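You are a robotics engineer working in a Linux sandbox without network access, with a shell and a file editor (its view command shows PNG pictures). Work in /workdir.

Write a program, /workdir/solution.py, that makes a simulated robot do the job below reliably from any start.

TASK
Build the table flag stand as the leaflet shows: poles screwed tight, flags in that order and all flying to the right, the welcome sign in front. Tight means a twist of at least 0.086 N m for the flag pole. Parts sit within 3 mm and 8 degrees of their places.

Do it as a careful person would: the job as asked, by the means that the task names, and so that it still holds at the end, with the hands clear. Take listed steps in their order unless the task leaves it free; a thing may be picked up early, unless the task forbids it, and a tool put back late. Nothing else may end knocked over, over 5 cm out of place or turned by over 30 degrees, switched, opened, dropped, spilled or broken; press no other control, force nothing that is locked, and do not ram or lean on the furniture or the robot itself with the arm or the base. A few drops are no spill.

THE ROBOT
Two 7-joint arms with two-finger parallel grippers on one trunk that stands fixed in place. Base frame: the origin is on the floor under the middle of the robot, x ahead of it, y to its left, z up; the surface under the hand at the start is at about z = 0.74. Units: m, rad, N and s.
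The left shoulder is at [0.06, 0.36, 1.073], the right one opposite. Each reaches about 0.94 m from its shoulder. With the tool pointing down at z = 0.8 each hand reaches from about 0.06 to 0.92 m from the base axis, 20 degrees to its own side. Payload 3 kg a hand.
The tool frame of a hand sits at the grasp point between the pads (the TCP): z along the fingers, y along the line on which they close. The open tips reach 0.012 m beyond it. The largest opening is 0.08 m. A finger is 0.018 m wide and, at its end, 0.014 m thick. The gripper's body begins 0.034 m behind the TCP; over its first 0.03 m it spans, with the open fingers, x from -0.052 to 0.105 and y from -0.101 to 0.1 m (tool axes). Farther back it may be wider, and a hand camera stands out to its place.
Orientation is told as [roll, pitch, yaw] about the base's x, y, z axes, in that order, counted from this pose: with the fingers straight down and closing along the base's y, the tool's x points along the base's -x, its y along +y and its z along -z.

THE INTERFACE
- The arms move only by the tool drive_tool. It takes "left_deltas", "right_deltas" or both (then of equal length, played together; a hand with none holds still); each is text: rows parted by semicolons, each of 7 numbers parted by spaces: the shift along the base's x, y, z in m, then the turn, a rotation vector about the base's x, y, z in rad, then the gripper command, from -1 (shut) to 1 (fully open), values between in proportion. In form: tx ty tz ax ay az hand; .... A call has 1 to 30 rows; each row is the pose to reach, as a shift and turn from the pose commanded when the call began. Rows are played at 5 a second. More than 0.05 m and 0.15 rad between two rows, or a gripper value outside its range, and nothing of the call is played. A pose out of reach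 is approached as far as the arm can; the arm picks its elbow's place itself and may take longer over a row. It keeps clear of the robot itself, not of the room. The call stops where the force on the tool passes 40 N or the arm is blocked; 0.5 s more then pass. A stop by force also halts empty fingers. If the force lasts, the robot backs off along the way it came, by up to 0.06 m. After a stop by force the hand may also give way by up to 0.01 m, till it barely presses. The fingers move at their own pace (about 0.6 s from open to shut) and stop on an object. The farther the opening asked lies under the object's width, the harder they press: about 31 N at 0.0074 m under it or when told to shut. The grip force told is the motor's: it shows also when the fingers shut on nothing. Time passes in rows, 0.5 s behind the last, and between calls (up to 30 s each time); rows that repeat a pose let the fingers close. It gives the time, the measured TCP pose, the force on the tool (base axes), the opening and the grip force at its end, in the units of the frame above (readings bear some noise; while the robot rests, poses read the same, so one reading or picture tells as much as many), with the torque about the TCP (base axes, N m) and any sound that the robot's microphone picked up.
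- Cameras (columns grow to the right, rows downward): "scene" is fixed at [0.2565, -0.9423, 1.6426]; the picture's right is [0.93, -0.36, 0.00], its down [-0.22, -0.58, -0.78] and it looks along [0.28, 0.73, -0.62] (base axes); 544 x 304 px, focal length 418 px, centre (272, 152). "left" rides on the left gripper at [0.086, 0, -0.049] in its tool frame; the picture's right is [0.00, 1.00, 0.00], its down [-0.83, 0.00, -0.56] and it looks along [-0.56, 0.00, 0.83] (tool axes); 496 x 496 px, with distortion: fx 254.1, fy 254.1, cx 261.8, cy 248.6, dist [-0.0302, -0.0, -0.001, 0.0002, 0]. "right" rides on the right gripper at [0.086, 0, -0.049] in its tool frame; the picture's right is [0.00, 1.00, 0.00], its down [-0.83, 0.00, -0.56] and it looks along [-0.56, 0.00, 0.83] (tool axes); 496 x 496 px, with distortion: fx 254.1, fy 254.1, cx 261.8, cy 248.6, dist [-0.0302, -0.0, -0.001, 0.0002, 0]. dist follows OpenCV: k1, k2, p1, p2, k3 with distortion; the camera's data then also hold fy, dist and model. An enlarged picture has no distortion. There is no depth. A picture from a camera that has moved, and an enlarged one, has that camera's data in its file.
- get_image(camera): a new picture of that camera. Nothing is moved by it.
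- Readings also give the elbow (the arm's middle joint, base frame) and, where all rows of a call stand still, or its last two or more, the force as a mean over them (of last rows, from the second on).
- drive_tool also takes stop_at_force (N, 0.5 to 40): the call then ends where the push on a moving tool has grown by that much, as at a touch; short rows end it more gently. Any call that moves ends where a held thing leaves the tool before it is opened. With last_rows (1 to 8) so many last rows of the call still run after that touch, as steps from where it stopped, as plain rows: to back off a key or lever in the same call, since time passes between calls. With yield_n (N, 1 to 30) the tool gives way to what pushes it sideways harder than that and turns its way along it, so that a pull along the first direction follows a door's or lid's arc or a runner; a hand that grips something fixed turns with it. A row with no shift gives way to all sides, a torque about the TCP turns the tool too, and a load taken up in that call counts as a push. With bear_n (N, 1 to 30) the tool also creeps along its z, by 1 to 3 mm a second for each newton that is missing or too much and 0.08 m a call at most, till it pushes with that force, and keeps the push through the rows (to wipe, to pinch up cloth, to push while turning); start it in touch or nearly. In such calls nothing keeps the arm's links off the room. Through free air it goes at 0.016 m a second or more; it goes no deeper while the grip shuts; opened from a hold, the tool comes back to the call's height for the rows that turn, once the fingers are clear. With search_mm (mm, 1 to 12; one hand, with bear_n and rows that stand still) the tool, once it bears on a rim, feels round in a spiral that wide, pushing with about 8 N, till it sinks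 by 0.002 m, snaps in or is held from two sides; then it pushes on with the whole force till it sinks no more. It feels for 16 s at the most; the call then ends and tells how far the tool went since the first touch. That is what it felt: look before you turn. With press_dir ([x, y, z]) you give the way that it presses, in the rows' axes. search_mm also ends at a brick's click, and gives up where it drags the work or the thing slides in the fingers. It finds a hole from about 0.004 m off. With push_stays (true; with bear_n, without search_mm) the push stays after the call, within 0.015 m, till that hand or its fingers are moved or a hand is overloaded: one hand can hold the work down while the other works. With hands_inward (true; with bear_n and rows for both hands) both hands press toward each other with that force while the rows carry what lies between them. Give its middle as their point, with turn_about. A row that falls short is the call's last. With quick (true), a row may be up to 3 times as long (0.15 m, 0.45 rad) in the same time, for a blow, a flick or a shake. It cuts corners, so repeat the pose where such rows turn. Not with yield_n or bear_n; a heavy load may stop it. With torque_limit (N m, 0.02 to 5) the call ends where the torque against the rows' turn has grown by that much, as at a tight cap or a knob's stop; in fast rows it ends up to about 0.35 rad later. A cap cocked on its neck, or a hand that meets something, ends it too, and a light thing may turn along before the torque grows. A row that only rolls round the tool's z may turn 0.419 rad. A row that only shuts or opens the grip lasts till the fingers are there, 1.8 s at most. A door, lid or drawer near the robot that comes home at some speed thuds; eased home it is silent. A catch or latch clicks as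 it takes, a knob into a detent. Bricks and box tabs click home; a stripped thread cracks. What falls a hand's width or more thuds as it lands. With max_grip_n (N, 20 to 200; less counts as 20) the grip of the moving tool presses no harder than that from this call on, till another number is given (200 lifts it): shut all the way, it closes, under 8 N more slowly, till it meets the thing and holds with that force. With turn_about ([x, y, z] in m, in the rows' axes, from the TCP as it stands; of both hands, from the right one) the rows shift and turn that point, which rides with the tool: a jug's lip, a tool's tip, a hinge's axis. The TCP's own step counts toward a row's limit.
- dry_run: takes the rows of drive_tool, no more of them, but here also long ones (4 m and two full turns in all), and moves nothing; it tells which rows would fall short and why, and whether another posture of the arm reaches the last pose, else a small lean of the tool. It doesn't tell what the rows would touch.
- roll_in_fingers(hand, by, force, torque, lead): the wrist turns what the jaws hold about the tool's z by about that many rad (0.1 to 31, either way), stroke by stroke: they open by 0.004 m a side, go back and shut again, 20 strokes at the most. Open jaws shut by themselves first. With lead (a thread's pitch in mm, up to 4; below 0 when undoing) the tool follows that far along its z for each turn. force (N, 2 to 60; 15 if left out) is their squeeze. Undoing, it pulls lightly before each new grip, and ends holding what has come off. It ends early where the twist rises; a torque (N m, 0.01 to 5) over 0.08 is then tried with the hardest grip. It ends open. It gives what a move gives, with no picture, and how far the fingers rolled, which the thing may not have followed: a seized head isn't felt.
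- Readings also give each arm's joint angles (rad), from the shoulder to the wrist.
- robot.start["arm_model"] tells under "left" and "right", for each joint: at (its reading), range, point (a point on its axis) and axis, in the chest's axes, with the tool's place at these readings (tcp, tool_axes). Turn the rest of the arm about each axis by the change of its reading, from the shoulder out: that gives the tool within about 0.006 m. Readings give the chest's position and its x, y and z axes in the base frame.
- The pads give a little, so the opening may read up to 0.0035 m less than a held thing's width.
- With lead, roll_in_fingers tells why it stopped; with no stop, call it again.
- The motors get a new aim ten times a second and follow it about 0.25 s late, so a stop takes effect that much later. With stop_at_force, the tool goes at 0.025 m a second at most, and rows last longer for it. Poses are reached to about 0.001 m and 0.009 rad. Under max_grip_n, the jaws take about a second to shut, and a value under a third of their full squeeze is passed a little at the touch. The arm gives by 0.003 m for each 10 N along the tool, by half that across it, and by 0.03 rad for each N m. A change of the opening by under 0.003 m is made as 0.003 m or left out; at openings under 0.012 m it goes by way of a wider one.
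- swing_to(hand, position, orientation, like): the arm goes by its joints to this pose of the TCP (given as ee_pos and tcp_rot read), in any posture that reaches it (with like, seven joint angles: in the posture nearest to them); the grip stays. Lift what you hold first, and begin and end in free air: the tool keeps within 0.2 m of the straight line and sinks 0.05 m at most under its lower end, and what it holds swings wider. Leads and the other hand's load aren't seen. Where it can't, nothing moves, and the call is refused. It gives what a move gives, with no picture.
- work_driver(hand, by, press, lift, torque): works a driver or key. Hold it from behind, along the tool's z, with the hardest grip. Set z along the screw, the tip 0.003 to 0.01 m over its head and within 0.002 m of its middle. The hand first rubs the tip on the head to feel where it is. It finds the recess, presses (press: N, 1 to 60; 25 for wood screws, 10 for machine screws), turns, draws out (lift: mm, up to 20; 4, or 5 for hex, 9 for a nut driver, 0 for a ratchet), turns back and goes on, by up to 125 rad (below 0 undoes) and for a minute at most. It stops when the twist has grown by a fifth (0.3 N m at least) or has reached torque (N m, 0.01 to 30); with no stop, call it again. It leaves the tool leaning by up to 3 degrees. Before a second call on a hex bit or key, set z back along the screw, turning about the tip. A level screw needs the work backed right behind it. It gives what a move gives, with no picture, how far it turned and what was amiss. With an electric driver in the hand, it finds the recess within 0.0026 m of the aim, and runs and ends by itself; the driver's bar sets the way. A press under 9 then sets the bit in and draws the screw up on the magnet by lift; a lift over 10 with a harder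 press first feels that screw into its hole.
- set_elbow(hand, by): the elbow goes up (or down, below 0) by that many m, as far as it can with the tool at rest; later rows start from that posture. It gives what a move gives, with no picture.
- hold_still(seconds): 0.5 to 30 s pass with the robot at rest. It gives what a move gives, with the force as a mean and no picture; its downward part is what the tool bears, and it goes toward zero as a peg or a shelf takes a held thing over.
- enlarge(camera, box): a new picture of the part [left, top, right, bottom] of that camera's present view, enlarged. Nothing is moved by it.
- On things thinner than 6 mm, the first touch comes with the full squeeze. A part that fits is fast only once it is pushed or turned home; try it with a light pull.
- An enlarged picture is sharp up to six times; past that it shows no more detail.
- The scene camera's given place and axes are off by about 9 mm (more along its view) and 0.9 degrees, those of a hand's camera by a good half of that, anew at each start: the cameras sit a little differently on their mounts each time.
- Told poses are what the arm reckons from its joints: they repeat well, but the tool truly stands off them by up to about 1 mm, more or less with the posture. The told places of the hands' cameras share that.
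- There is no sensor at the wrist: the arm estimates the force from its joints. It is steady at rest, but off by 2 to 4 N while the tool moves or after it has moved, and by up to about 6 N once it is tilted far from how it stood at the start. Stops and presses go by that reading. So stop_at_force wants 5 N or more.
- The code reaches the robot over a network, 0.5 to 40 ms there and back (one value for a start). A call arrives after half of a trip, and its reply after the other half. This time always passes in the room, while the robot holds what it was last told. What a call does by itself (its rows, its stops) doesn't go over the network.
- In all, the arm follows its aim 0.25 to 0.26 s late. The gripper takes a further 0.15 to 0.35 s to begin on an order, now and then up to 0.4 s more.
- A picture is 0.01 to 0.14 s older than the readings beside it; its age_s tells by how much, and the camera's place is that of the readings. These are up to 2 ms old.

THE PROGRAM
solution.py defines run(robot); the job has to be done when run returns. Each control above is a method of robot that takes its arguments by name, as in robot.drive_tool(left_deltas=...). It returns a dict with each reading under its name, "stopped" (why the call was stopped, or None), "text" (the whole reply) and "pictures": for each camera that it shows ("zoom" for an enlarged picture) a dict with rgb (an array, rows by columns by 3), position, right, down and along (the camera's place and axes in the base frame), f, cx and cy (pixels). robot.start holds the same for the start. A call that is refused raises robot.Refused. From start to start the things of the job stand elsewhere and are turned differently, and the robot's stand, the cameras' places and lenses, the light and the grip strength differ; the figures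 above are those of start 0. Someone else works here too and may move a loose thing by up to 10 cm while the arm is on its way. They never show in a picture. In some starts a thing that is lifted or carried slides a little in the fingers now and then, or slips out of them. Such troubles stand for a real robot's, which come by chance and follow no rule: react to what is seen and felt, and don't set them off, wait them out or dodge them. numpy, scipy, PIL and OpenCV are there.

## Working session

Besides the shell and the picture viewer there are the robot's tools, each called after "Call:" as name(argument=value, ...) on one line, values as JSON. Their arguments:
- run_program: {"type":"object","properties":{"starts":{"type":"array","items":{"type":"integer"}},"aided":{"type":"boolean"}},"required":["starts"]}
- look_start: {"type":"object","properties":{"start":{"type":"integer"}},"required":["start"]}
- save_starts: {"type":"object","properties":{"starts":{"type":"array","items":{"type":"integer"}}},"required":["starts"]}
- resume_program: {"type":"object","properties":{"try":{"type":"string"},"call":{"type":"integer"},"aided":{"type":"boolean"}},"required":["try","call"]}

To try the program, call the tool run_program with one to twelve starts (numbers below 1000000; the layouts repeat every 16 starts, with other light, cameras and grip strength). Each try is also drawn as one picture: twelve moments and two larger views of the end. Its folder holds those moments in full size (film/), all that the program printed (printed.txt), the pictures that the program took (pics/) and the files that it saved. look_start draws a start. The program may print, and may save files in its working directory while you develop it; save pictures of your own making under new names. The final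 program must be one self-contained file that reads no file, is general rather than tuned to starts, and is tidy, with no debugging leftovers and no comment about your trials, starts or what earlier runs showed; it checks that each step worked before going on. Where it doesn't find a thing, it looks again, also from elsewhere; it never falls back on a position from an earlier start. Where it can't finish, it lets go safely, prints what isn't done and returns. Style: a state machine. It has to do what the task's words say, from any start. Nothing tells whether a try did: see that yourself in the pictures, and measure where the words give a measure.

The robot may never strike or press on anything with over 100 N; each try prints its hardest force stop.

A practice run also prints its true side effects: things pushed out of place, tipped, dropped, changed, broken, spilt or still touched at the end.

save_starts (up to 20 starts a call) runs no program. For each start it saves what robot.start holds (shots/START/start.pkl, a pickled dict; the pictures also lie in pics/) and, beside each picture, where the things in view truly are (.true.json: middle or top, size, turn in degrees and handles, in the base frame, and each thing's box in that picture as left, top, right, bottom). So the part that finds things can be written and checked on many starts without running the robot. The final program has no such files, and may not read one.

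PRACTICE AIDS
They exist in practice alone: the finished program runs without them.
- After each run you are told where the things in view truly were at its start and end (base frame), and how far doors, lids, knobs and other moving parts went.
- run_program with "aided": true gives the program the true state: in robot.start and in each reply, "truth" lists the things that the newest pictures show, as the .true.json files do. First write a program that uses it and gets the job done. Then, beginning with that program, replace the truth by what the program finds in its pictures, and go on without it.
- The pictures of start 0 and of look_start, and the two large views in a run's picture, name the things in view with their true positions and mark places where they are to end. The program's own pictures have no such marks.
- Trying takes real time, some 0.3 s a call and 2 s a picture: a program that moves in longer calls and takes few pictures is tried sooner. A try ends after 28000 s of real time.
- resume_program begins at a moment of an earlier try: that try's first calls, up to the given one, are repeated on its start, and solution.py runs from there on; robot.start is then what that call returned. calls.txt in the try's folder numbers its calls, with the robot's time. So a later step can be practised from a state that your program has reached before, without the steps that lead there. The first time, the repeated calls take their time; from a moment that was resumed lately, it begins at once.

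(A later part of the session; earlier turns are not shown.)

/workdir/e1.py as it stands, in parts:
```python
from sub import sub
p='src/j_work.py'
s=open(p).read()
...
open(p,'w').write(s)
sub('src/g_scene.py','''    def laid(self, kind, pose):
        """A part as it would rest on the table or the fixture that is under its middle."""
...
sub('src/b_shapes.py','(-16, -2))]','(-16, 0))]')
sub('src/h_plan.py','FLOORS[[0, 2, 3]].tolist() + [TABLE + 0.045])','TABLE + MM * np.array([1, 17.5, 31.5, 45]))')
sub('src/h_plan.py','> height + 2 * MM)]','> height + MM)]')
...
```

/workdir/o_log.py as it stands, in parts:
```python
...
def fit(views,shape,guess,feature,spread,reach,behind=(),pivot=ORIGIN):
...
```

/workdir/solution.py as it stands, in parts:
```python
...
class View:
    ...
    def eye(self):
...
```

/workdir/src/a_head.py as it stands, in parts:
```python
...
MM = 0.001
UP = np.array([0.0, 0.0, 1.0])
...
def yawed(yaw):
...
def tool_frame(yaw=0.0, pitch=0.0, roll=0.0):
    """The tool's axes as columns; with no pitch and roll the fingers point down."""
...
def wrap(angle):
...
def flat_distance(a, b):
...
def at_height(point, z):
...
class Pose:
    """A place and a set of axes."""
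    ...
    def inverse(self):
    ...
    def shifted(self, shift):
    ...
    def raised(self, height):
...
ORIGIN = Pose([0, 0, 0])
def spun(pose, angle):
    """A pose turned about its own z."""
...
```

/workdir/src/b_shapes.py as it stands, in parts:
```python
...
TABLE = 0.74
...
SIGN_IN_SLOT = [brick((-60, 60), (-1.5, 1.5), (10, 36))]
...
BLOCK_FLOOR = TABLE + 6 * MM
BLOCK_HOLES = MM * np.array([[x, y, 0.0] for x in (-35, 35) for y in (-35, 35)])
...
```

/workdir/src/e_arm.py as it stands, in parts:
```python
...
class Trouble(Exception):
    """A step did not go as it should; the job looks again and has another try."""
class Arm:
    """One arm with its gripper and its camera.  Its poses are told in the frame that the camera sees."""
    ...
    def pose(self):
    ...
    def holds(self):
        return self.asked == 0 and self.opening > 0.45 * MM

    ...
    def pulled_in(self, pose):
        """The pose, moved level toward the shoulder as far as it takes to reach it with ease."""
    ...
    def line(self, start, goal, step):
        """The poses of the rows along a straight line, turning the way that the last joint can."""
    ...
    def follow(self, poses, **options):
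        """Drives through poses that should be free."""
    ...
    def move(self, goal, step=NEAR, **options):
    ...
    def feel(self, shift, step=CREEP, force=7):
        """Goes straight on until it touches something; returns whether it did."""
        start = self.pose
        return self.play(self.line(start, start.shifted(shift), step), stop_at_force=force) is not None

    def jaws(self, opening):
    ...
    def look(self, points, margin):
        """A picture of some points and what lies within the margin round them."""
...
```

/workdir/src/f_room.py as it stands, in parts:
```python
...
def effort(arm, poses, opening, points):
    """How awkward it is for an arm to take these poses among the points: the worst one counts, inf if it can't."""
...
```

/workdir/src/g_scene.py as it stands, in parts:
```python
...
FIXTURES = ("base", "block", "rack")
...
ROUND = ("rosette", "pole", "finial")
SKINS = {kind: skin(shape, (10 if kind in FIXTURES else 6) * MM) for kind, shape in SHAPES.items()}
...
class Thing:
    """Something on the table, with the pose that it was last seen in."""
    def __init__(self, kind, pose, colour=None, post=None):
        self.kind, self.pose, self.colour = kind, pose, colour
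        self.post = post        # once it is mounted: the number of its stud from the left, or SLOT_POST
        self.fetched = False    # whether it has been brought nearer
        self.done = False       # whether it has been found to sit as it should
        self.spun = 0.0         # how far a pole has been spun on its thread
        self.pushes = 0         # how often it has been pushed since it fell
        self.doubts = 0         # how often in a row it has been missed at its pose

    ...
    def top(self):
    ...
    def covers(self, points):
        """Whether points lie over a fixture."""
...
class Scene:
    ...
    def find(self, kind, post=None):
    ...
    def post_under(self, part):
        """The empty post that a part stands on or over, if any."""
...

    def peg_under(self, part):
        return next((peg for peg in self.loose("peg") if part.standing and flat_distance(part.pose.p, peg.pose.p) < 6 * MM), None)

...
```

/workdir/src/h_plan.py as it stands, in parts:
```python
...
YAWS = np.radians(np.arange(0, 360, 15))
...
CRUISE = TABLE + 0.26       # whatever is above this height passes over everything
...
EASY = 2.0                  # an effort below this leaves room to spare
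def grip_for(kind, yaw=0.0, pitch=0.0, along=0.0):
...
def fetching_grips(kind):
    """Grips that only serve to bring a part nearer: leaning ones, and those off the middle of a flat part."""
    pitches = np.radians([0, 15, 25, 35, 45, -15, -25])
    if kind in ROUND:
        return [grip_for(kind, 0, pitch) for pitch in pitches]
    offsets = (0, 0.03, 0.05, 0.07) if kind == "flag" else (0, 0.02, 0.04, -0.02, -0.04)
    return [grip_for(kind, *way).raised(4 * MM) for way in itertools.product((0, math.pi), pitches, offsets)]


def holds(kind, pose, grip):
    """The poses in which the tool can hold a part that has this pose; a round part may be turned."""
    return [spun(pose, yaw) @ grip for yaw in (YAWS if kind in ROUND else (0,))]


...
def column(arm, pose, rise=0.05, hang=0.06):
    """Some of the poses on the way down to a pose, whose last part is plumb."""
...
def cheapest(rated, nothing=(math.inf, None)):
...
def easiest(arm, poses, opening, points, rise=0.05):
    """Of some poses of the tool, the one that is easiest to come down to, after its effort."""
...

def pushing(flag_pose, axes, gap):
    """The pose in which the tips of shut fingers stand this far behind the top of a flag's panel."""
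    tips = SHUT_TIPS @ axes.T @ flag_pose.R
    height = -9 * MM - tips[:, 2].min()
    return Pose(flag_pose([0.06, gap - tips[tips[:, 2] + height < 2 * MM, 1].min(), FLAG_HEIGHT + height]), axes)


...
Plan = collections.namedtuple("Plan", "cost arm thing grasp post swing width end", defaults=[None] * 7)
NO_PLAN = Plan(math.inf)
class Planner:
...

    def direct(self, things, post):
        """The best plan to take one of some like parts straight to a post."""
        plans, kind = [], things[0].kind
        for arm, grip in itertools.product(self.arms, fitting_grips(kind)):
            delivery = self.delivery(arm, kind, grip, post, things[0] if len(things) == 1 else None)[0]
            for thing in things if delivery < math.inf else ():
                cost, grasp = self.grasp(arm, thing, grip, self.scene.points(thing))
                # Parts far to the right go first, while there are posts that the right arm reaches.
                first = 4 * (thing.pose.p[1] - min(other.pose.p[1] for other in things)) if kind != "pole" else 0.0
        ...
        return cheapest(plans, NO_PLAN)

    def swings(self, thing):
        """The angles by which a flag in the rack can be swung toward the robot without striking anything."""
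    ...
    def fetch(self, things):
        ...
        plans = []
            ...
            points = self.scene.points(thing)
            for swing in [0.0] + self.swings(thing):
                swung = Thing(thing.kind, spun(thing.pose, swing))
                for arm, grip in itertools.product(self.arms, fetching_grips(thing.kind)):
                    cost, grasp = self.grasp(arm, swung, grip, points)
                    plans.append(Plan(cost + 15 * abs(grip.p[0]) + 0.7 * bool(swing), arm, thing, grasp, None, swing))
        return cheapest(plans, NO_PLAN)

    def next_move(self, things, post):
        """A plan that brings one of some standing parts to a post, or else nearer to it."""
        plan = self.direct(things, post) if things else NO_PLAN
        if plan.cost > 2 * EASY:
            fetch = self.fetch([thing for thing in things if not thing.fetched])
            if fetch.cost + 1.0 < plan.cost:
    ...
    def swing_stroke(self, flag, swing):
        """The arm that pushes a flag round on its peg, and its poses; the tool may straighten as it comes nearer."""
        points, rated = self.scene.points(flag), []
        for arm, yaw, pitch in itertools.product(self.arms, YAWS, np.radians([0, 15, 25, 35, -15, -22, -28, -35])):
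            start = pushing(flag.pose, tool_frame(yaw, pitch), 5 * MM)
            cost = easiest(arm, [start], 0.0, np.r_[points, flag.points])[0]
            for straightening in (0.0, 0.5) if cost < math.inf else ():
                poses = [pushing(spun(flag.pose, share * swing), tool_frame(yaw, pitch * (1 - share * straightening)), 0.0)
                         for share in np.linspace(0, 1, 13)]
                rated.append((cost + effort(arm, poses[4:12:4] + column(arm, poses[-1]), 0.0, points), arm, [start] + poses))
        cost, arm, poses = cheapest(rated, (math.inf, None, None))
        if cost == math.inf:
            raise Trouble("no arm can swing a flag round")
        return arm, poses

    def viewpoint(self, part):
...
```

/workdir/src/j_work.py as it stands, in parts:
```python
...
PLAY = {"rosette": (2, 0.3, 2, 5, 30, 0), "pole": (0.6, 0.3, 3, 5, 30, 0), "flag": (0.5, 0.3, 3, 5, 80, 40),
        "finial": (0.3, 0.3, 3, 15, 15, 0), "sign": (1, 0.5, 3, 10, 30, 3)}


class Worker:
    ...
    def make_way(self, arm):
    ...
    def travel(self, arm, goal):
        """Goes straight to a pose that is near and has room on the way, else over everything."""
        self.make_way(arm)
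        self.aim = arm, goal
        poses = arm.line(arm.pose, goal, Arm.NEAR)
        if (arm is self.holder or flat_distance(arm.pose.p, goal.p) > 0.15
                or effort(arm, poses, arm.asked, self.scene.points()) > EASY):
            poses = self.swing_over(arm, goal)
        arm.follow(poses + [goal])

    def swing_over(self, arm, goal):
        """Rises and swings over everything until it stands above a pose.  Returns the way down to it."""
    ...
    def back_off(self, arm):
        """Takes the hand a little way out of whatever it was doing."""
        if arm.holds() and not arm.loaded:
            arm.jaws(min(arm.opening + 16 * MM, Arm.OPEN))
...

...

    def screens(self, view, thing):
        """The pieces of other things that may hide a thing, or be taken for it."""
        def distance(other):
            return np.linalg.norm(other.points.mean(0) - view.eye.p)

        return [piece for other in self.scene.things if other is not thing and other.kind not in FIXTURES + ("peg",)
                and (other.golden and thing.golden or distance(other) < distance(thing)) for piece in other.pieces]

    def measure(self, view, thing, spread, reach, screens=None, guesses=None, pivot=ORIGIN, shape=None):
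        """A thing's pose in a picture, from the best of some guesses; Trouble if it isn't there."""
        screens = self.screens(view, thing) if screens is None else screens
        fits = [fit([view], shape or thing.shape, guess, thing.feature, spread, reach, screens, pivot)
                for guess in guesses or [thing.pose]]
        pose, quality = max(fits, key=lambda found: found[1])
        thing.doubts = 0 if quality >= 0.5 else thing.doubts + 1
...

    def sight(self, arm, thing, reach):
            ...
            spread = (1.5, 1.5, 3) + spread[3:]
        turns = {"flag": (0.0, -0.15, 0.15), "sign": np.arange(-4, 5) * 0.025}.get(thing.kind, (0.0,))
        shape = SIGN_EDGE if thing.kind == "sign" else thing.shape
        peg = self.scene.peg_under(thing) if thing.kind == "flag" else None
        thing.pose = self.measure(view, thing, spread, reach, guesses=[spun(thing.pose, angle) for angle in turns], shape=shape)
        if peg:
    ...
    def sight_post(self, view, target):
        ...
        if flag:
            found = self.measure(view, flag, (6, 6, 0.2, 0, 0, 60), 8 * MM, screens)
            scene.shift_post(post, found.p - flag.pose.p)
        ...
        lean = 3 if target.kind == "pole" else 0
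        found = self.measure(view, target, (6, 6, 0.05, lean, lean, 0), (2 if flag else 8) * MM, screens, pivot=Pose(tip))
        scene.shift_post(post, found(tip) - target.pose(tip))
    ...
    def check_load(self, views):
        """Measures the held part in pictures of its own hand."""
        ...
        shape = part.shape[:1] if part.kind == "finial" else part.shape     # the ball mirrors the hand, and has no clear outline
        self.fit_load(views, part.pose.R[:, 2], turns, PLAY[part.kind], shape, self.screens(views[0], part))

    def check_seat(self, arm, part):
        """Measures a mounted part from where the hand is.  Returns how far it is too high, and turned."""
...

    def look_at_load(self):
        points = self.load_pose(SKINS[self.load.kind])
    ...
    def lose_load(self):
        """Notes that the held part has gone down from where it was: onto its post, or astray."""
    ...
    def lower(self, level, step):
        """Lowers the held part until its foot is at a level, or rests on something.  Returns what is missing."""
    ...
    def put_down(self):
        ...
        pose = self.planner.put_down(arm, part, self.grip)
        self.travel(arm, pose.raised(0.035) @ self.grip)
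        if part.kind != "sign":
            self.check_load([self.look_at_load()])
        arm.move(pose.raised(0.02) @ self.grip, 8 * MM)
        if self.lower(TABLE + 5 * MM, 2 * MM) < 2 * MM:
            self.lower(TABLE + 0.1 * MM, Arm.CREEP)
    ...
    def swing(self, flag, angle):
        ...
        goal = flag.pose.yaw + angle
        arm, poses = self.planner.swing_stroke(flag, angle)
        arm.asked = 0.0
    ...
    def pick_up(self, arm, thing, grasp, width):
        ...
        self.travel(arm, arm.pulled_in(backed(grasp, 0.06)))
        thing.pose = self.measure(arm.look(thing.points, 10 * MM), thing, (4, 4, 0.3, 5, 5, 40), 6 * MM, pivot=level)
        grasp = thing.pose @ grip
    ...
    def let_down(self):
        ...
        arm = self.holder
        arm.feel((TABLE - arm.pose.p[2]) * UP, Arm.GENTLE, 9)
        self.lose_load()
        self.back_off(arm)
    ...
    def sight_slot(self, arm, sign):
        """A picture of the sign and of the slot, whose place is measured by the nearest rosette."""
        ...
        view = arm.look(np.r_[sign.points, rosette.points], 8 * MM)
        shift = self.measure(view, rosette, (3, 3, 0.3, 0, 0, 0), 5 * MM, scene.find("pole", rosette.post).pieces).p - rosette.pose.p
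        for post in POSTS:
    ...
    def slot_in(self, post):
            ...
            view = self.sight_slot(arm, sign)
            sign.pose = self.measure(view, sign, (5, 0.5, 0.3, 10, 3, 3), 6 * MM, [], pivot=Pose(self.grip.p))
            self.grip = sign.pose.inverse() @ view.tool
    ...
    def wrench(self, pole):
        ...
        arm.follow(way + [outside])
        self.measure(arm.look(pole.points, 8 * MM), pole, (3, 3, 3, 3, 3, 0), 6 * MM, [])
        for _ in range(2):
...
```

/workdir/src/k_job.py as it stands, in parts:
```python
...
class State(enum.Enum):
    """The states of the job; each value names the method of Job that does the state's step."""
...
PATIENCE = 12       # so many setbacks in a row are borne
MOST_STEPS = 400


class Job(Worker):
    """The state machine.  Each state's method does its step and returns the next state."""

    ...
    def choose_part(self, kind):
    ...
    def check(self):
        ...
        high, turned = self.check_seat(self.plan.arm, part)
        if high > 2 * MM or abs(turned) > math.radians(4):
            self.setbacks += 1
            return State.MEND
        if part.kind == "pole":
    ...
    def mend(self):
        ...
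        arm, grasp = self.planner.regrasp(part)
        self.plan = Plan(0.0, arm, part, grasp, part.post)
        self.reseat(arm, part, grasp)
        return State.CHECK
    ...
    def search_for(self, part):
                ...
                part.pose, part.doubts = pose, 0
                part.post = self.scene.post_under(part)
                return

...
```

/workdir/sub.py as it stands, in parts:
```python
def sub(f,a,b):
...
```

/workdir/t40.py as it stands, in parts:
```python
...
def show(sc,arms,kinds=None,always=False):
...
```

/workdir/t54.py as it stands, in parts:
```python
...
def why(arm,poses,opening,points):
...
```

```bash
cd /workdir; python - <<'E'
from sub import sub
# arm
sub('src/e_arm.py','self.opening > 0.45 * MM','self.opening > 0.15 * MM')
sub('src/e_arm.py','''        """Goes straight on until it touches something; returns whether it did."""
        start = self.pose
        return self.play(self.line(start, start.shifted(shift), step), stop_at_force=force) is not None
''','''        """Goes straight on until the tool touches something; returns whether it did."""
        start = self.pose
        stop = self.play(self.line(start, start.shifted(shift), step), stop_at_force=force)
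        if stop and "force on the tool" not in stop:
            raise Trouble(f"the {self.name} arm was held up ({stop})")
        return stop is not None
''')
W='src/j_work.py'
sub(W,'''        if arm.holds() and not arm.loaded:''','''        if arm.asked == 0 and not arm.loaded:''')
sub(W,'''        arm.feel((TABLE - arm.pose.p[2]) * UP, Arm.GENTLE, 9)
        self.lose_load()''','''        arm.play(arm.line(arm.pose, arm.pose.raised(TABLE - arm.pose.p[2]), Arm.GENTLE), stop_at_force=9)
        self.lose_load()''')
sub(W,'''        """Goes straight to a pose that is near and has room on the way, else over everything."""
        self.make_way(arm)
        self.aim = arm, goal
        poses = arm.line(arm.pose, goal, Arm.NEAR)
        if (arm is self.holder or flat_distance(arm.pose.p, goal.p) > 0.15
                or effort(arm, poses, arm.asked, self.scene.points()) > EASY):
            poses = self.swing_over(arm, goal)
        arm.follow(poses + [goal])
''','''        """Goes to a pose on a low way, if that has room, else over everything."""
        self.make_way(arm)
        self.aim = arm, goal
        if arm is self.holder:
            poses = self.planner.carry(arm, self.load, self.grip, goal)
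        else:
            poses = arm.line(arm.pose, goal, Arm.NEAR)
            if flat_distance(arm.pose.p, goal.p) > 0.15 or effort(arm, poses, arm.asked, self.scene.points()) > EASY:
                poses = None
        arm.follow((poses or self.swing_over(arm, goal)) + [goal])
''')
sub(W,'''    def measure(self, view, thing, spread, reach, screens=None, guesses=None, pivot=ORIGIN, shape=None):
        """A thing's pose in a picture, from the best of some guesses; Trouble if it isn't there."""
        screens = self.screens(view, thing) if screens is None else screens
        fits = [fit([view], shape or thing.shape, guess, thing.feature, spread, reach, screens, pivot)
                for guess in guesses or [thing.pose]]
        pose, quality''','''    def measure(self, views, thing, spread, reach, screens=None, guesses=None, pivot=ORIGIN, shape=None):
        """A thing's pose in some pictures, from the best of some guesses; Trouble if it isn't there."""
        screens, fits = self.screens(views, thing) if screens is None else screens, []
        for guess in guesses or [thing.pose]:
            fits.append(fit(views, shape or thing.shape, guess, thing.feature, spread, reach, screens, pivot))
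            if fits[-1][1] > 0.95 and thing.kind != "sign":
                break
        pose, quality''')
sub(W,'''    def screens(self, view, thing):
        """The pieces of other things that may hide a thing, or be taken for it."""
        def distance(other):
            return np.linalg.norm(other.points.mean(0) - view.eye.p)

        return [piece for other in self.scene.things if other is not thing and other.kind not in FIXTURES + ("peg",)
                and (other.golden and thing.golden or distance(other) < distance(thing)) for piece in other.pieces]
''','''    def screens(self, views, thing):
        """The pieces of other things that may hide a thing, or be taken for it."""
        def distances(other):
            return np.linalg.norm(other.points.mean(0) - [view.eye.p for view in views], axis=1)

        return [piece for other in self.scene.things if other is not thing and other.kind not in FIXTURES + ("peg",)
                and (other.golden and thing.golden or any(distances(other) < distances(thing))) for piece in other.pieces]
''')
sub(W,'''turns = {"flag": (0.0, -0.15, 0.15), "sign"''','''turns = {"flag": FLAG_TURNS, "sign"''')
sub(W,'''thing.pose = self.measure(view, thing, spread, reach, guesses''','''thing.pose = self.measure([view], thing, spread, reach, guesses''')
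sub(W,'''self.measure(view, flag, (6''','''self.measure([view], flag, (6''')
sub(W,'''self.measure(view, target,''','''self.measure([view], target,''')
sub(W,'''self.screens(views[0], part))''','''self.screens(views, part))''')
sub(W,'''self.measure(arm.look(thing.points, 10 * MM), thing''','''self.measure([arm.look(thing.points, 10 * MM)], thing''')
sub(W,'''self.measure(view, rosette,''','''self.measure([view], rosette,''')
sub(W,'''self.measure(view, sign,''','''self.measure([view], sign,''')
sub(W,'''self.measure(arm.look(pole.points, 8 * MM), pole''','''self.measure([arm.look(pole.points, 8 * MM)], pole''')
s=open(W).read(); a=s.index('    def check_seat'); b=s.index('    def look_at_load')
s=s[:a]+'''    def look_round(self, arm, points):
        """Pictures of some points under the hand: from where it is and, if it has room to turn, from the side."""
        views, room = [arm.look(points, 8 * MM)], self.scene.points()
        ways = [arm.line(arm.pose, spun(arm.pose, angle), Arm.NEAR) for angle in (1.3, -1.3, 0.8, -0.8)]
        cost, way = cheapest((effort(arm, way[::-3], arm.asked, room) - len(way) / 5, way) for way in ways)
        if cost < EASY:
            arm.follow(way)
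            views.append(arm.look(points, 8 * MM))
        return views

    def check_seat(self, arm, part):
        """Measures a mounted part under the hand.  Returns how far it is too high, and turned."""
        seat = self.scene.seat(part.kind, part.post)
        if part.kind == "sign":
            views, shape, screens = [self.sight_slot(arm, part)], SIGN_IN_SLOT, []
            part.pose, spread = self.scene.seat(part.kind, part.post), (1, 0.4, 3, 80, 20, 3)
        else:
            views, shape, screens = self.look_round(arm, np.r_[part.points, seat(SKINS[part.kind])]), part.shape, None
            play, lean = (0.5, 2)[len(views) - 1], {"pole": 4, "flag": 10, "finial": 25}.get(part.kind, 0)
            spread = (play, play, 3, lean, lean, 80 * (part.kind == "flag"))
        places = [part.pose] + [Pose(seat.p, part.pose.R)] * int(part.pose.p[2] > seat.p[2] + 4 * MM)
        guesses = [spun(pose, angle) for pose in places for angle in (FLAG_TURNS if part.kind == "flag" else (0,))]
        found = self.measure(views, part, spread, 6 * MM, screens, guesses, shape=shape)
        part.pose = Pose(found.p, yawed(found.yaw))
        return found.p[2] - seat.p[2], 0.0 if part.kind in ROUND else wrap(found.yaw - seat.yaw)

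'''+s[b:]
open(W,'w').write(s)
sub(W,'''"sign": (1, 0.5, 3, 10, 30, 3)}
''','''"sign": (1, 0.5, 3, 10, 30, 3)}
FLAG_TURNS = (0.0, -0.15, 0.15, -0.3, 0.3)      # by which a flag may have turned on its peg or pole
''')
sub(W,'''        self.travel(arm, pose.raised(0.035) @ self.grip)
        if part.kind != "sign":
            self.check_load([self.look_at_load()])
        arm.move(pose.raised(0.02) @ self.grip, 8 * MM)
        if self.lower(TABLE + 5 * MM, 2 * MM) < 2 * MM:''','''        over = pose.raised(0.035 + abs(self.grip.p[0]) / 2)     # a plate that is held off its middle may droop
        self.travel(arm, over @ self.grip)
        if part.kind != "sign":
            self.check_load([self.look_at_load()])
        arm.move(over.raised(-0.01) @ self.grip, 8 * MM)
        if self.lower(TABLE + 5 * MM, 2 * MM) < 2 * MM:''')
# plan
P='src/h_plan.py'
sub(P,'''    offsets = (0, 0.03, 0.05, 0.07) if kind == "flag" else (0, 0.02, 0.04, -0.02, -0.04)
    return [grip_for(kind, *way).raised(4 * MM) for way in itertools.product((0, math.pi), pitches, offsets)]
''','''    offsets = (0, 0.03, 0.05, 0.07) if kind == "flag" else (0, 0.02, 0.04, -0.02, -0.04)
    return [grip_for(kind, *way).raised(4 * MM) for way in itertools.product((0, math.pi), pitches, offsets)]


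def deepened(grip):
    """A grip on a plate at several depths, each after the effort of what it lacks; a deep one bears a slide."""
    return [(40 * (0.018 - depth), grip.raised(-depth)) for depth in MM * np.array([18, 12, 6, 0])]
''')
sub(P,'''            for swing in [0.0] + self.swings(thing):
                swung = Thing(thing.kind, spun(thing.pose, swing))
                for arm, grip in itertools.product(self.arms, fetching_grips(thing.kind)):
                    cost, grasp = self.grasp(arm, swung, grip, points)
                    plans.append(Plan(cost + 15 * abs(grip.p[0]) + 0.7 * bool(swing), arm, thing, grasp, None, swing))
        return cheapest(plans, NO_PLAN)
''','''            for swing in [0.0] + self.swings(thing):
                swung, ways = Thing(thing.kind, spun(thing.pose, swing)), []
                for arm, grip in itertools.product(self.arms, fetching_grips(thing.kind)):
                    for lack, grip in deepened(grip) if thing.kind == "flag" and grip.p[0] else [(0.0, grip)]:
                        cost, grasp = self.grasp(arm, swung, grip, points)
                        ways.append(Plan(cost + lack + 15 * abs(grip.p[0]) + 0.7 * bool(swing), arm, thing, grasp, None, swing))
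                plans.append(cheapest(ways))
        for plan in sorted((plan for plan in plans if plan.cost < math.inf), key=lambda it: it.cost):
            if not plan.swing or self.swing_stroke(plan.thing, plan.swing)[0] < math.inf:
                return plan
        return NO_PLAN
''')
sub(P,'''        """The arm that pushes a flag round on its peg, and its poses; the tool may straighten as it comes nearer."""
        points, rated = self.scene.points(flag), []
        for arm, yaw, pitch in itertools.product(self.arms, YAWS, np.radians([0, 15, 25, 35, -15, -22, -28, -35])):
            start = pushing(flag.pose, tool_frame(yaw, pitch), 5 * MM)
            cost = easiest(arm, [start], 0.0, np.r_[points, flag.points])[0]
            for straightening in (0.0, 0.5) if cost < math.inf else ():
                poses = [pushing(spun(flag.pose, share * swing), tool_frame(yaw, pitch * (1 - share * straightening)), 0.0)
                         for share in np.linspace(0, 1, 13)]
                rated.append((cost + effort(arm, poses[4:12:4] + column(arm, poses[-1]), 0.0, points), arm, [start] + poses))
        cost, arm, poses = cheapest(rated, (math.inf, None, None))
        if cost == math.inf:
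            raise Trouble("no arm can swing a flag round")
        return arm, poses
''','''        """The arm that pushes a flag round on its peg and its poses, after their effort; the tool straightens on the way."""
        points, starts, rated = self.scene.points(flag), [], []
        for arm, yaw, pitch, lever_arm in itertools.product(self.arms, np.radians(np.arange(0, 360, 7.5)),
                                                            np.radians([0, 15, 25, 35, -15, -22, -28, -35]), (0.06, 0.072)):
            start = pushing(flag.pose, tool_frame(yaw, pitch), lever_arm, 5 * MM)
            starts.append((easiest(arm, [start], 0.0, np.r_[points, flag.points])[0], arm, start, yaw, pitch, lever_arm))
        for cost, arm, start, yaw, pitch, lever_arm in sorted(starts, key=lambda item: item[0])[:40]:
            for straightening in (0.0, 0.5, 0.8) if cost < math.inf else ():
                poses = [pushing(spun(flag.pose, share * swing), tool_frame(yaw, pitch * (1 - share * straightening)), lever_arm, 0.0)
                         for share in np.linspace(0, 1, 13)]
                rated.append((cost + effort(arm, poses[4:12:4] + column(arm, poses[-1]), 0.0, points), arm, [start] + poses))
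        return cheapest(rated, (math.inf, None, None))
''')
sub(P,'''def pushing(flag_pose, axes, gap):
    """The pose in which the tips of shut fingers stand this far behind the top of a flag's panel."""''','''def pushing(flag_pose, axes, lever_arm, gap):
    """The pose in which the tips of shut fingers leave a gap to the back of a flag's panel, at its top."""''')
sub(P,'flag_pose([0.06, gap','flag_pose([lever_arm, gap')
sub(W,'arm, poses = self.planner.swing_stroke(flag, angle)','_, arm, poses = self.planner.swing_stroke(flag, angle)')
sub(P,'''    def direct(self, things, post):''','''    def carry(self, arm, thing, grip, goal):
        """A way to a pose on which a held part, which could fall, stays as low as the things near it allow; None if it has no room."""
        points, track = self.scene.points(thing), arm.line(arm.pose, goal, 0.025)
        near = KDTree([pose.p[:2] for pose in [arm.pose] + track]).query(points[:, :2])[0] < 0.12 + abs(grip.p[0])
        hang = max(pose.p[2] - (pose @ grip.inverse())(SKINS[thing.kind])[:, 2].min() for pose in track)
        lowest = max(points[near, 2].max(initial=TABLE) + hang + 0.025, arm.pose.p[2], goal.p[2])
        for level in np.arange(lowest, CRUISE + hang, 0.04):
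            first, last = (arm.pulled_in(Pose(at_height(pose.p, level), pose.R)) for pose in (arm.pose, goal))
            across = arm.line(first, last, 0.025)
            if effort(arm, across[1:-1:2] or across, arm.opening, points) < 1.5 * EASY:
                return arm.line(arm.pose, first, 0.025) + across + arm.line(last, goal, 0.025)
        return None

    def direct(self, things, post):''')
# scene / job
sub('src/g_scene.py','''        self.pushes = 0 ''','''        self.mends = 0          # how often it has been taken hold of again on its post
        self.pushes = 0 ''')
sub('src/g_scene.py','''    def peg_under(self, part):''','''    def sunk(self, part):
        """A part's pose; a pole that stands over the block is in a hole, which hides its foot."""
        block = self.find("block")
        if part.kind != "pole" or not part.standing or not block.covers(part.pose.p):
            return part.pose
        return Pose(at_height(min(block.pose(BLOCK_HOLES), key=lambda hole: flat_distance(hole, part.pose.p)), BLOCK_FLOOR))

    def peg_under(self, part):''')
K='src/k_job.py'
sub(K,'''                part.post = self.scene.post_under(part)
''','''                part.pose, part.post = self.scene.sunk(part), self.scene.post_under(part)
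''')
sub(K,'''        if high > 2 * MM or abs(turned) > math.radians(4):
            self.setbacks += 1
            return State.MEND''','''        if high > (SEAT_MARGINS[part.kind] + part.mends / 2) * MM or abs(turned) > math.radians(4):
            self.setbacks += 1
            return State.MEND''')
sub(K,'''        self.plan = Plan(0.0, arm, part, grasp, part.post)
''','''        self.plan, part.mends = Plan(0.0, arm, part, grasp, part.post), part.mends + 1
''')
sub(K,'''MOST_STEPS = 400
''','''MOST_STEPS = 400

# How much too high (mm) a part may look on its seat.  What does not yield to mending is an error of the measurement.
SEAT_MARGINS = {"rosette": 2.5, "pole": 2.5, "flag": 4.0, "finial": 2.5, "sign": 6.0}
''')
E
grep -n "swing_stroke\|def peg_under" src/*.py; python build.py o_log.py o_r.py; cat > t61.py <<'E'
from t54 import *
j=job('runs/044_start23/job_759.pkl'); t0=time.time()
for a in j.arms: a.shunned=[]
p=j.choose_part('flag'); print(p.cost,p.swing,(spun(p.thing.pose,p.swing).inverse()@p.grasp).p*1000,p.grasp.lean,time.time()-t0); t0=time.time()
c,a,ps=j.planner.swing_stroke(p.thing,p.swing); print(c,a.name,ps[0].p,math.degrees(ps[0].yaw),ps[0].lean,ps[-1].lean,why(a,ps,0,j.scene.points(p.thing)),time.time()-t0)
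j=job('runs/044_start16/job_913.pkl'); show(j.scene,j.arms)
for t in j.scene.things:
    if t.kind in('finial','flag','sign'): print(t.kind,t.colour,t.post,t.pose.p)
E
python t61.py
```

```text
src/g_scene.py:133:    def peg_under(self, part):
src/h_plan.py:291:            if not plan.swing or self.swing_stroke(plan.thing, plan.swing)[0] < math.inf:
src/h_plan.py:438:    def swing_stroke(self, flag, swing):
src/j_work.py:303:        _, arm, poses = self.planner.swing_stroke(flag, angle)
2793 lines
4.043443301269081 -0.6108652381980155 [50. -0. 45.] 0.26179938779914974 1.9061858654022217
4.405296556155752 right [ 0.87 -0.09  0.82] 22.5 0.3839724354387524 0.19198621771937613 fing 42 body 14 link 28 slack 7..18 twist 0.7 wrung 0.7 1.041661024093628
flag green [0.82 0.03 0.74] lean 90 cost inf 0.1s | push inf 8.9s
flag yellow [0.51 0.09 0.76] lean 80 cost inf 0.0s | push inf 0.1s
flag green None [ 0.78 -0.01  0.75]
flag red 2 [0.6 0.  0.9]
flag yellow None [0.46 0.08 0.75]
flag blue None [ 1.03 -0.16  0.76]
sign None None [0.44 0.18 0.74]
finial None None [0.44 0.   0.74]
finial None None [ 0.62 -0.33  0.74]
finial None None [0.44 0.09 0.74]
finial None None [ 0.44 -0.09  0.74]
```

```bash
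cd /workdir && ls && wc -l src/*.py && cat build.py
```

```text
build.py
cal.pkl
dev.py
e1.py
ed.py
lg.sh
lib0.py
mk.py
mont.py
o_c.py
o_log.py
o_meas.py
o_r.py
o_x.py
o_y.py
pics
runs
shots
solution.py
src
src_bak1
src_bak2
src_bak3
src_bak4
src_bak5
start0
sub.py
t1.py
t10.py
t11.py
t12.py
t13.py
t14.py
t15.py
t16.py
t17.py
t18.py
t19.py
t2.py
t20.py
t21.py
t22.py
t23.py
t24.py
t25.py
t26.py
t27.py
t28.py
t29.py
t3.py
t30.py
t31.py
t32.py
t33.py
t34.py
t35.py
t36.py
t37.py
t38.py
t39.py
t4.py
t40.py
t5.py
t50.py
t51.py
t52.py
t53.py
t54.py
t55.py
t56.py
t57.py
t58.py
t59.py
t6.py
t60.py
t61.py
t7.py
t8.py
t9.py
tr.py
v
vis0.py
   102 src/a_head.py
    59 src/b_shapes.py
   243 src/c_vision.py
   223 src/d_survey.py
   222 src/e_arm.py
    79 src/f_room.py
   166 src/g_scene.py
   178 src/g_search.py
   494 src/h_plan.py
   545 src/j_work.py
   355 src/k_job.py
  2666 total
import glob,sys
# build.py [overlay files...] [runs/X/job_N.pkl ...]
s=''.join(open(f).read() for f in sorted(glob.glob('/workdir/src/*.py')))
R=[(int(f[:-4].split('_')[-1]),open(f,'rb').read()) for f in sys.argv[1:] if f.endswith('.pkl')]
for f in sys.argv[1:]:
    if not f.endswith('.pkl'): s+='\n\n'+open(f).read()
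if R: s+='\nRESUME=%r\n'%R
open('/workdir/solution.py','w').write(s)
compile(s,'solution.py','exec'); print(len(s.splitlines()),'lines')
```

```bash
cd /workdir && cat src/a_head.py src/b_shapes.py
```

```text
"""Builds the table flag stand that the leaflet shows.

The program is a state machine (see Job at the end).  Everything is found with the
two hand cameras: a survey gives rough places, and every grasp and every fit is
measured again from close by, by laying a model's outline onto the pictures.
Lengths are in metres unless a name or a comment says mm.
"""
import collections
import enum
import functools
import itertools
import math

import cv2
import numpy as np
from scipy.optimize import least_squares
from scipy.spatial import ConvexHull, KDTree
from scipy.spatial.transform import Rotation

MM = 0.001
UP = np.array([0.0, 0.0, 1.0])
HANDS = ("left", "right")


# ------------------------------------------------------------------ geometry

def turn(vector):
    """The rotation matrix of a rotation vector."""
    return cv2.Rodrigues(np.asarray(vector, float))[0]


def turn_of(matrix):
    """The rotation vector of a rotation matrix."""
    return Rotation.from_matrix(matrix).as_rotvec()


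def yawed(yaw):
    return turn([0.0, 0.0, yaw])


def tool_frame(yaw=0.0, pitch=0.0, roll=0.0):
    """The tool's axes as columns; with no pitch and roll the fingers point down."""
    return Rotation.from_euler("xyz", [roll, pitch, yaw]).as_matrix() @ np.diag([-1.0, 1.0, -1.0])


def wrap(angle):
    return (angle + math.pi) % (2 * math.pi) - math.pi


def unit(vector):
    return vector / np.linalg.norm(vector)


def flat_distance(a, b):
    return float(np.hypot(a[0] - b[0], a[1] - b[1]))


def at_height(point, z):
    return np.array([point[0], point[1], z], float)


class Pose:
    """A place and a set of axes."""

    def __init__(self, p, R=None):
        self.p = np.array(p, float)
        self.R = np.eye(3) if R is None else np.array(R, float)

    def __call__(self, points):
        return np.asarray(points, float) @ self.R.T + self.p

    def __matmul__(self, other):
        return Pose(self(other.p), self.R @ other.R)

    def inverse(self):
        return Pose(-self.R.T @ self.p, self.R.T)

    def shifted(self, shift):
        return Pose(self.p + shift, self.R)

    def raised(self, height):
        return self.shifted(height * UP)

    def nudged(self, x):
        """Shifted by x[:3] and turned by x[3:], both along its own axes."""
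        return self @ Pose(x[:3], turn(x[3:]))

    @property
    def yaw(self):
        return math.atan2(-self.R[0, 1], self.R[1, 1])

    @property
    def lean(self):
        return math.acos(min(1.0, abs(self.R[2, 2])))


ORIGIN = Pose([0, 0, 0])


def spun(pose, angle):
    """A pose turned about its own z."""
    return Pose(pose.p, pose.R @ yawed(angle))

# ------------------------------------------------------------------ the parts
# A shape is a list of convex pieces, each given by its corners.

def lathe(*rings, sides=36):
    """A round piece from (radius, height) pairs in mm."""
    a = np.linspace(0, 2 * math.pi, sides, endpoint=False)
    return MM * np.concatenate([np.c_[r * np.cos(a), r * np.sin(a), np.full(sides, z)] for r, z in rings])


def brick(x, y, z):
    """A box from its limits in mm."""
    return MM * np.array(list(itertools.product(x, y, z)), float)


TABLE = 0.74
TABLE_WIDTH = 1.25
ROSETTE_HEIGHT = 9 * MM
ROSETTE = [lathe((17, 0), (17, 7.5), (15.5, 9))]
BALL_HEIGHT = 22.8 * MM
FINIAL = [lathe((6.6, 0), (6.6, 14), (4.6, 16)),
          lathe(*[(8 * math.cos(a), 22.8 + 8 * math.sin(a)) for a in np.linspace(-1.5, 1.5, 17)])]
POLE_LENGTH = 185 * MM
SHOULDER_HEIGHT = 115 * MM
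POLE = [lathe((8, 0), (8, 28), (6, 32)), lathe((5.9, 32), (5.9, 115)), lathe((2.8, 115), (2.8, 182.6), (1.7, 185))]
FLAG_HEIGHT = 56 * MM
FLAG = [lathe((5.65, 0), (5.65, 56)), brick((5, 85), (-0.7, 0.7), (0, 56))]
SIGN_HEIGHT = 36 * MM
SIGN = [brick((-60, 60), (-1.5, 1.5), (0, 36))]
SIGN_IN_SLOT = [brick((-60, 60), (-1.5, 1.5), (10, 36))]
SIGN_EDGE = [brick((-60, 60), (-1.5, 1.5), (36,))]

# The base's frame lies on its top face: x to the right and y to the back, seen from the front.
BASE = [brick((-190, 190), (-45, 45), (-30, 0))]
BASE_TOP = TABLE + 30 * MM
STUD_HEIGHT = 19.2 * MM
STUD = [lathe((3, 0), (3, 17.4), (2, 19.2))]
STUD_PLACES = MM * np.array([[x, 8.0, 0.0] for x in (-150, -50, 50, 150)])
THREAD_TURN = 25.0      # in rad, from where a pole rests on its stud until it is down
SLOT_PLACE = MM * np.array([0.0, -31.0, 0.0])
SLOT_DEPTH = 10 * MM
SLOT = [brick((-61, 61), (-2.1, 2.1), (0,))]

BLOCK = [brick((-70, 70), (-70, 70), (-6, 24))]
BLOCK_TOP = TABLE + 30 * MM
BLOCK_FLOOR = TABLE + 6 * MM
BLOCK_HOLES = MM * np.array([[x, y, 0.0] for x in (-35, 35) for y in (-35, 35)])

# The rack's frame lies at the foot of its first flag, with x along the flags and y to the back.
RACK = [brick((-25, 115), (-68, 143), (-16, 0))]
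RACK_TOP = TABLE + 16 * MM
PEG = [lathe((2.6, 0), (2.6, 25))]
SIGN_IN_RACK = MM * np.array([45.0, -45.0, -10.0])

# As the leaflet shows them, from left to right.
FLAG_ORDER = ("blue", "yellow", "red", "green")

# Tints as (log red/green, log green/blue), counted from the grey of the table.
FLAG_TINTS = {"green": (-0.75, 0.48), "red": (1.08, 0.08), "yellow": (0.26, 1.42), "blue": (-0.33, -0.56)}
```

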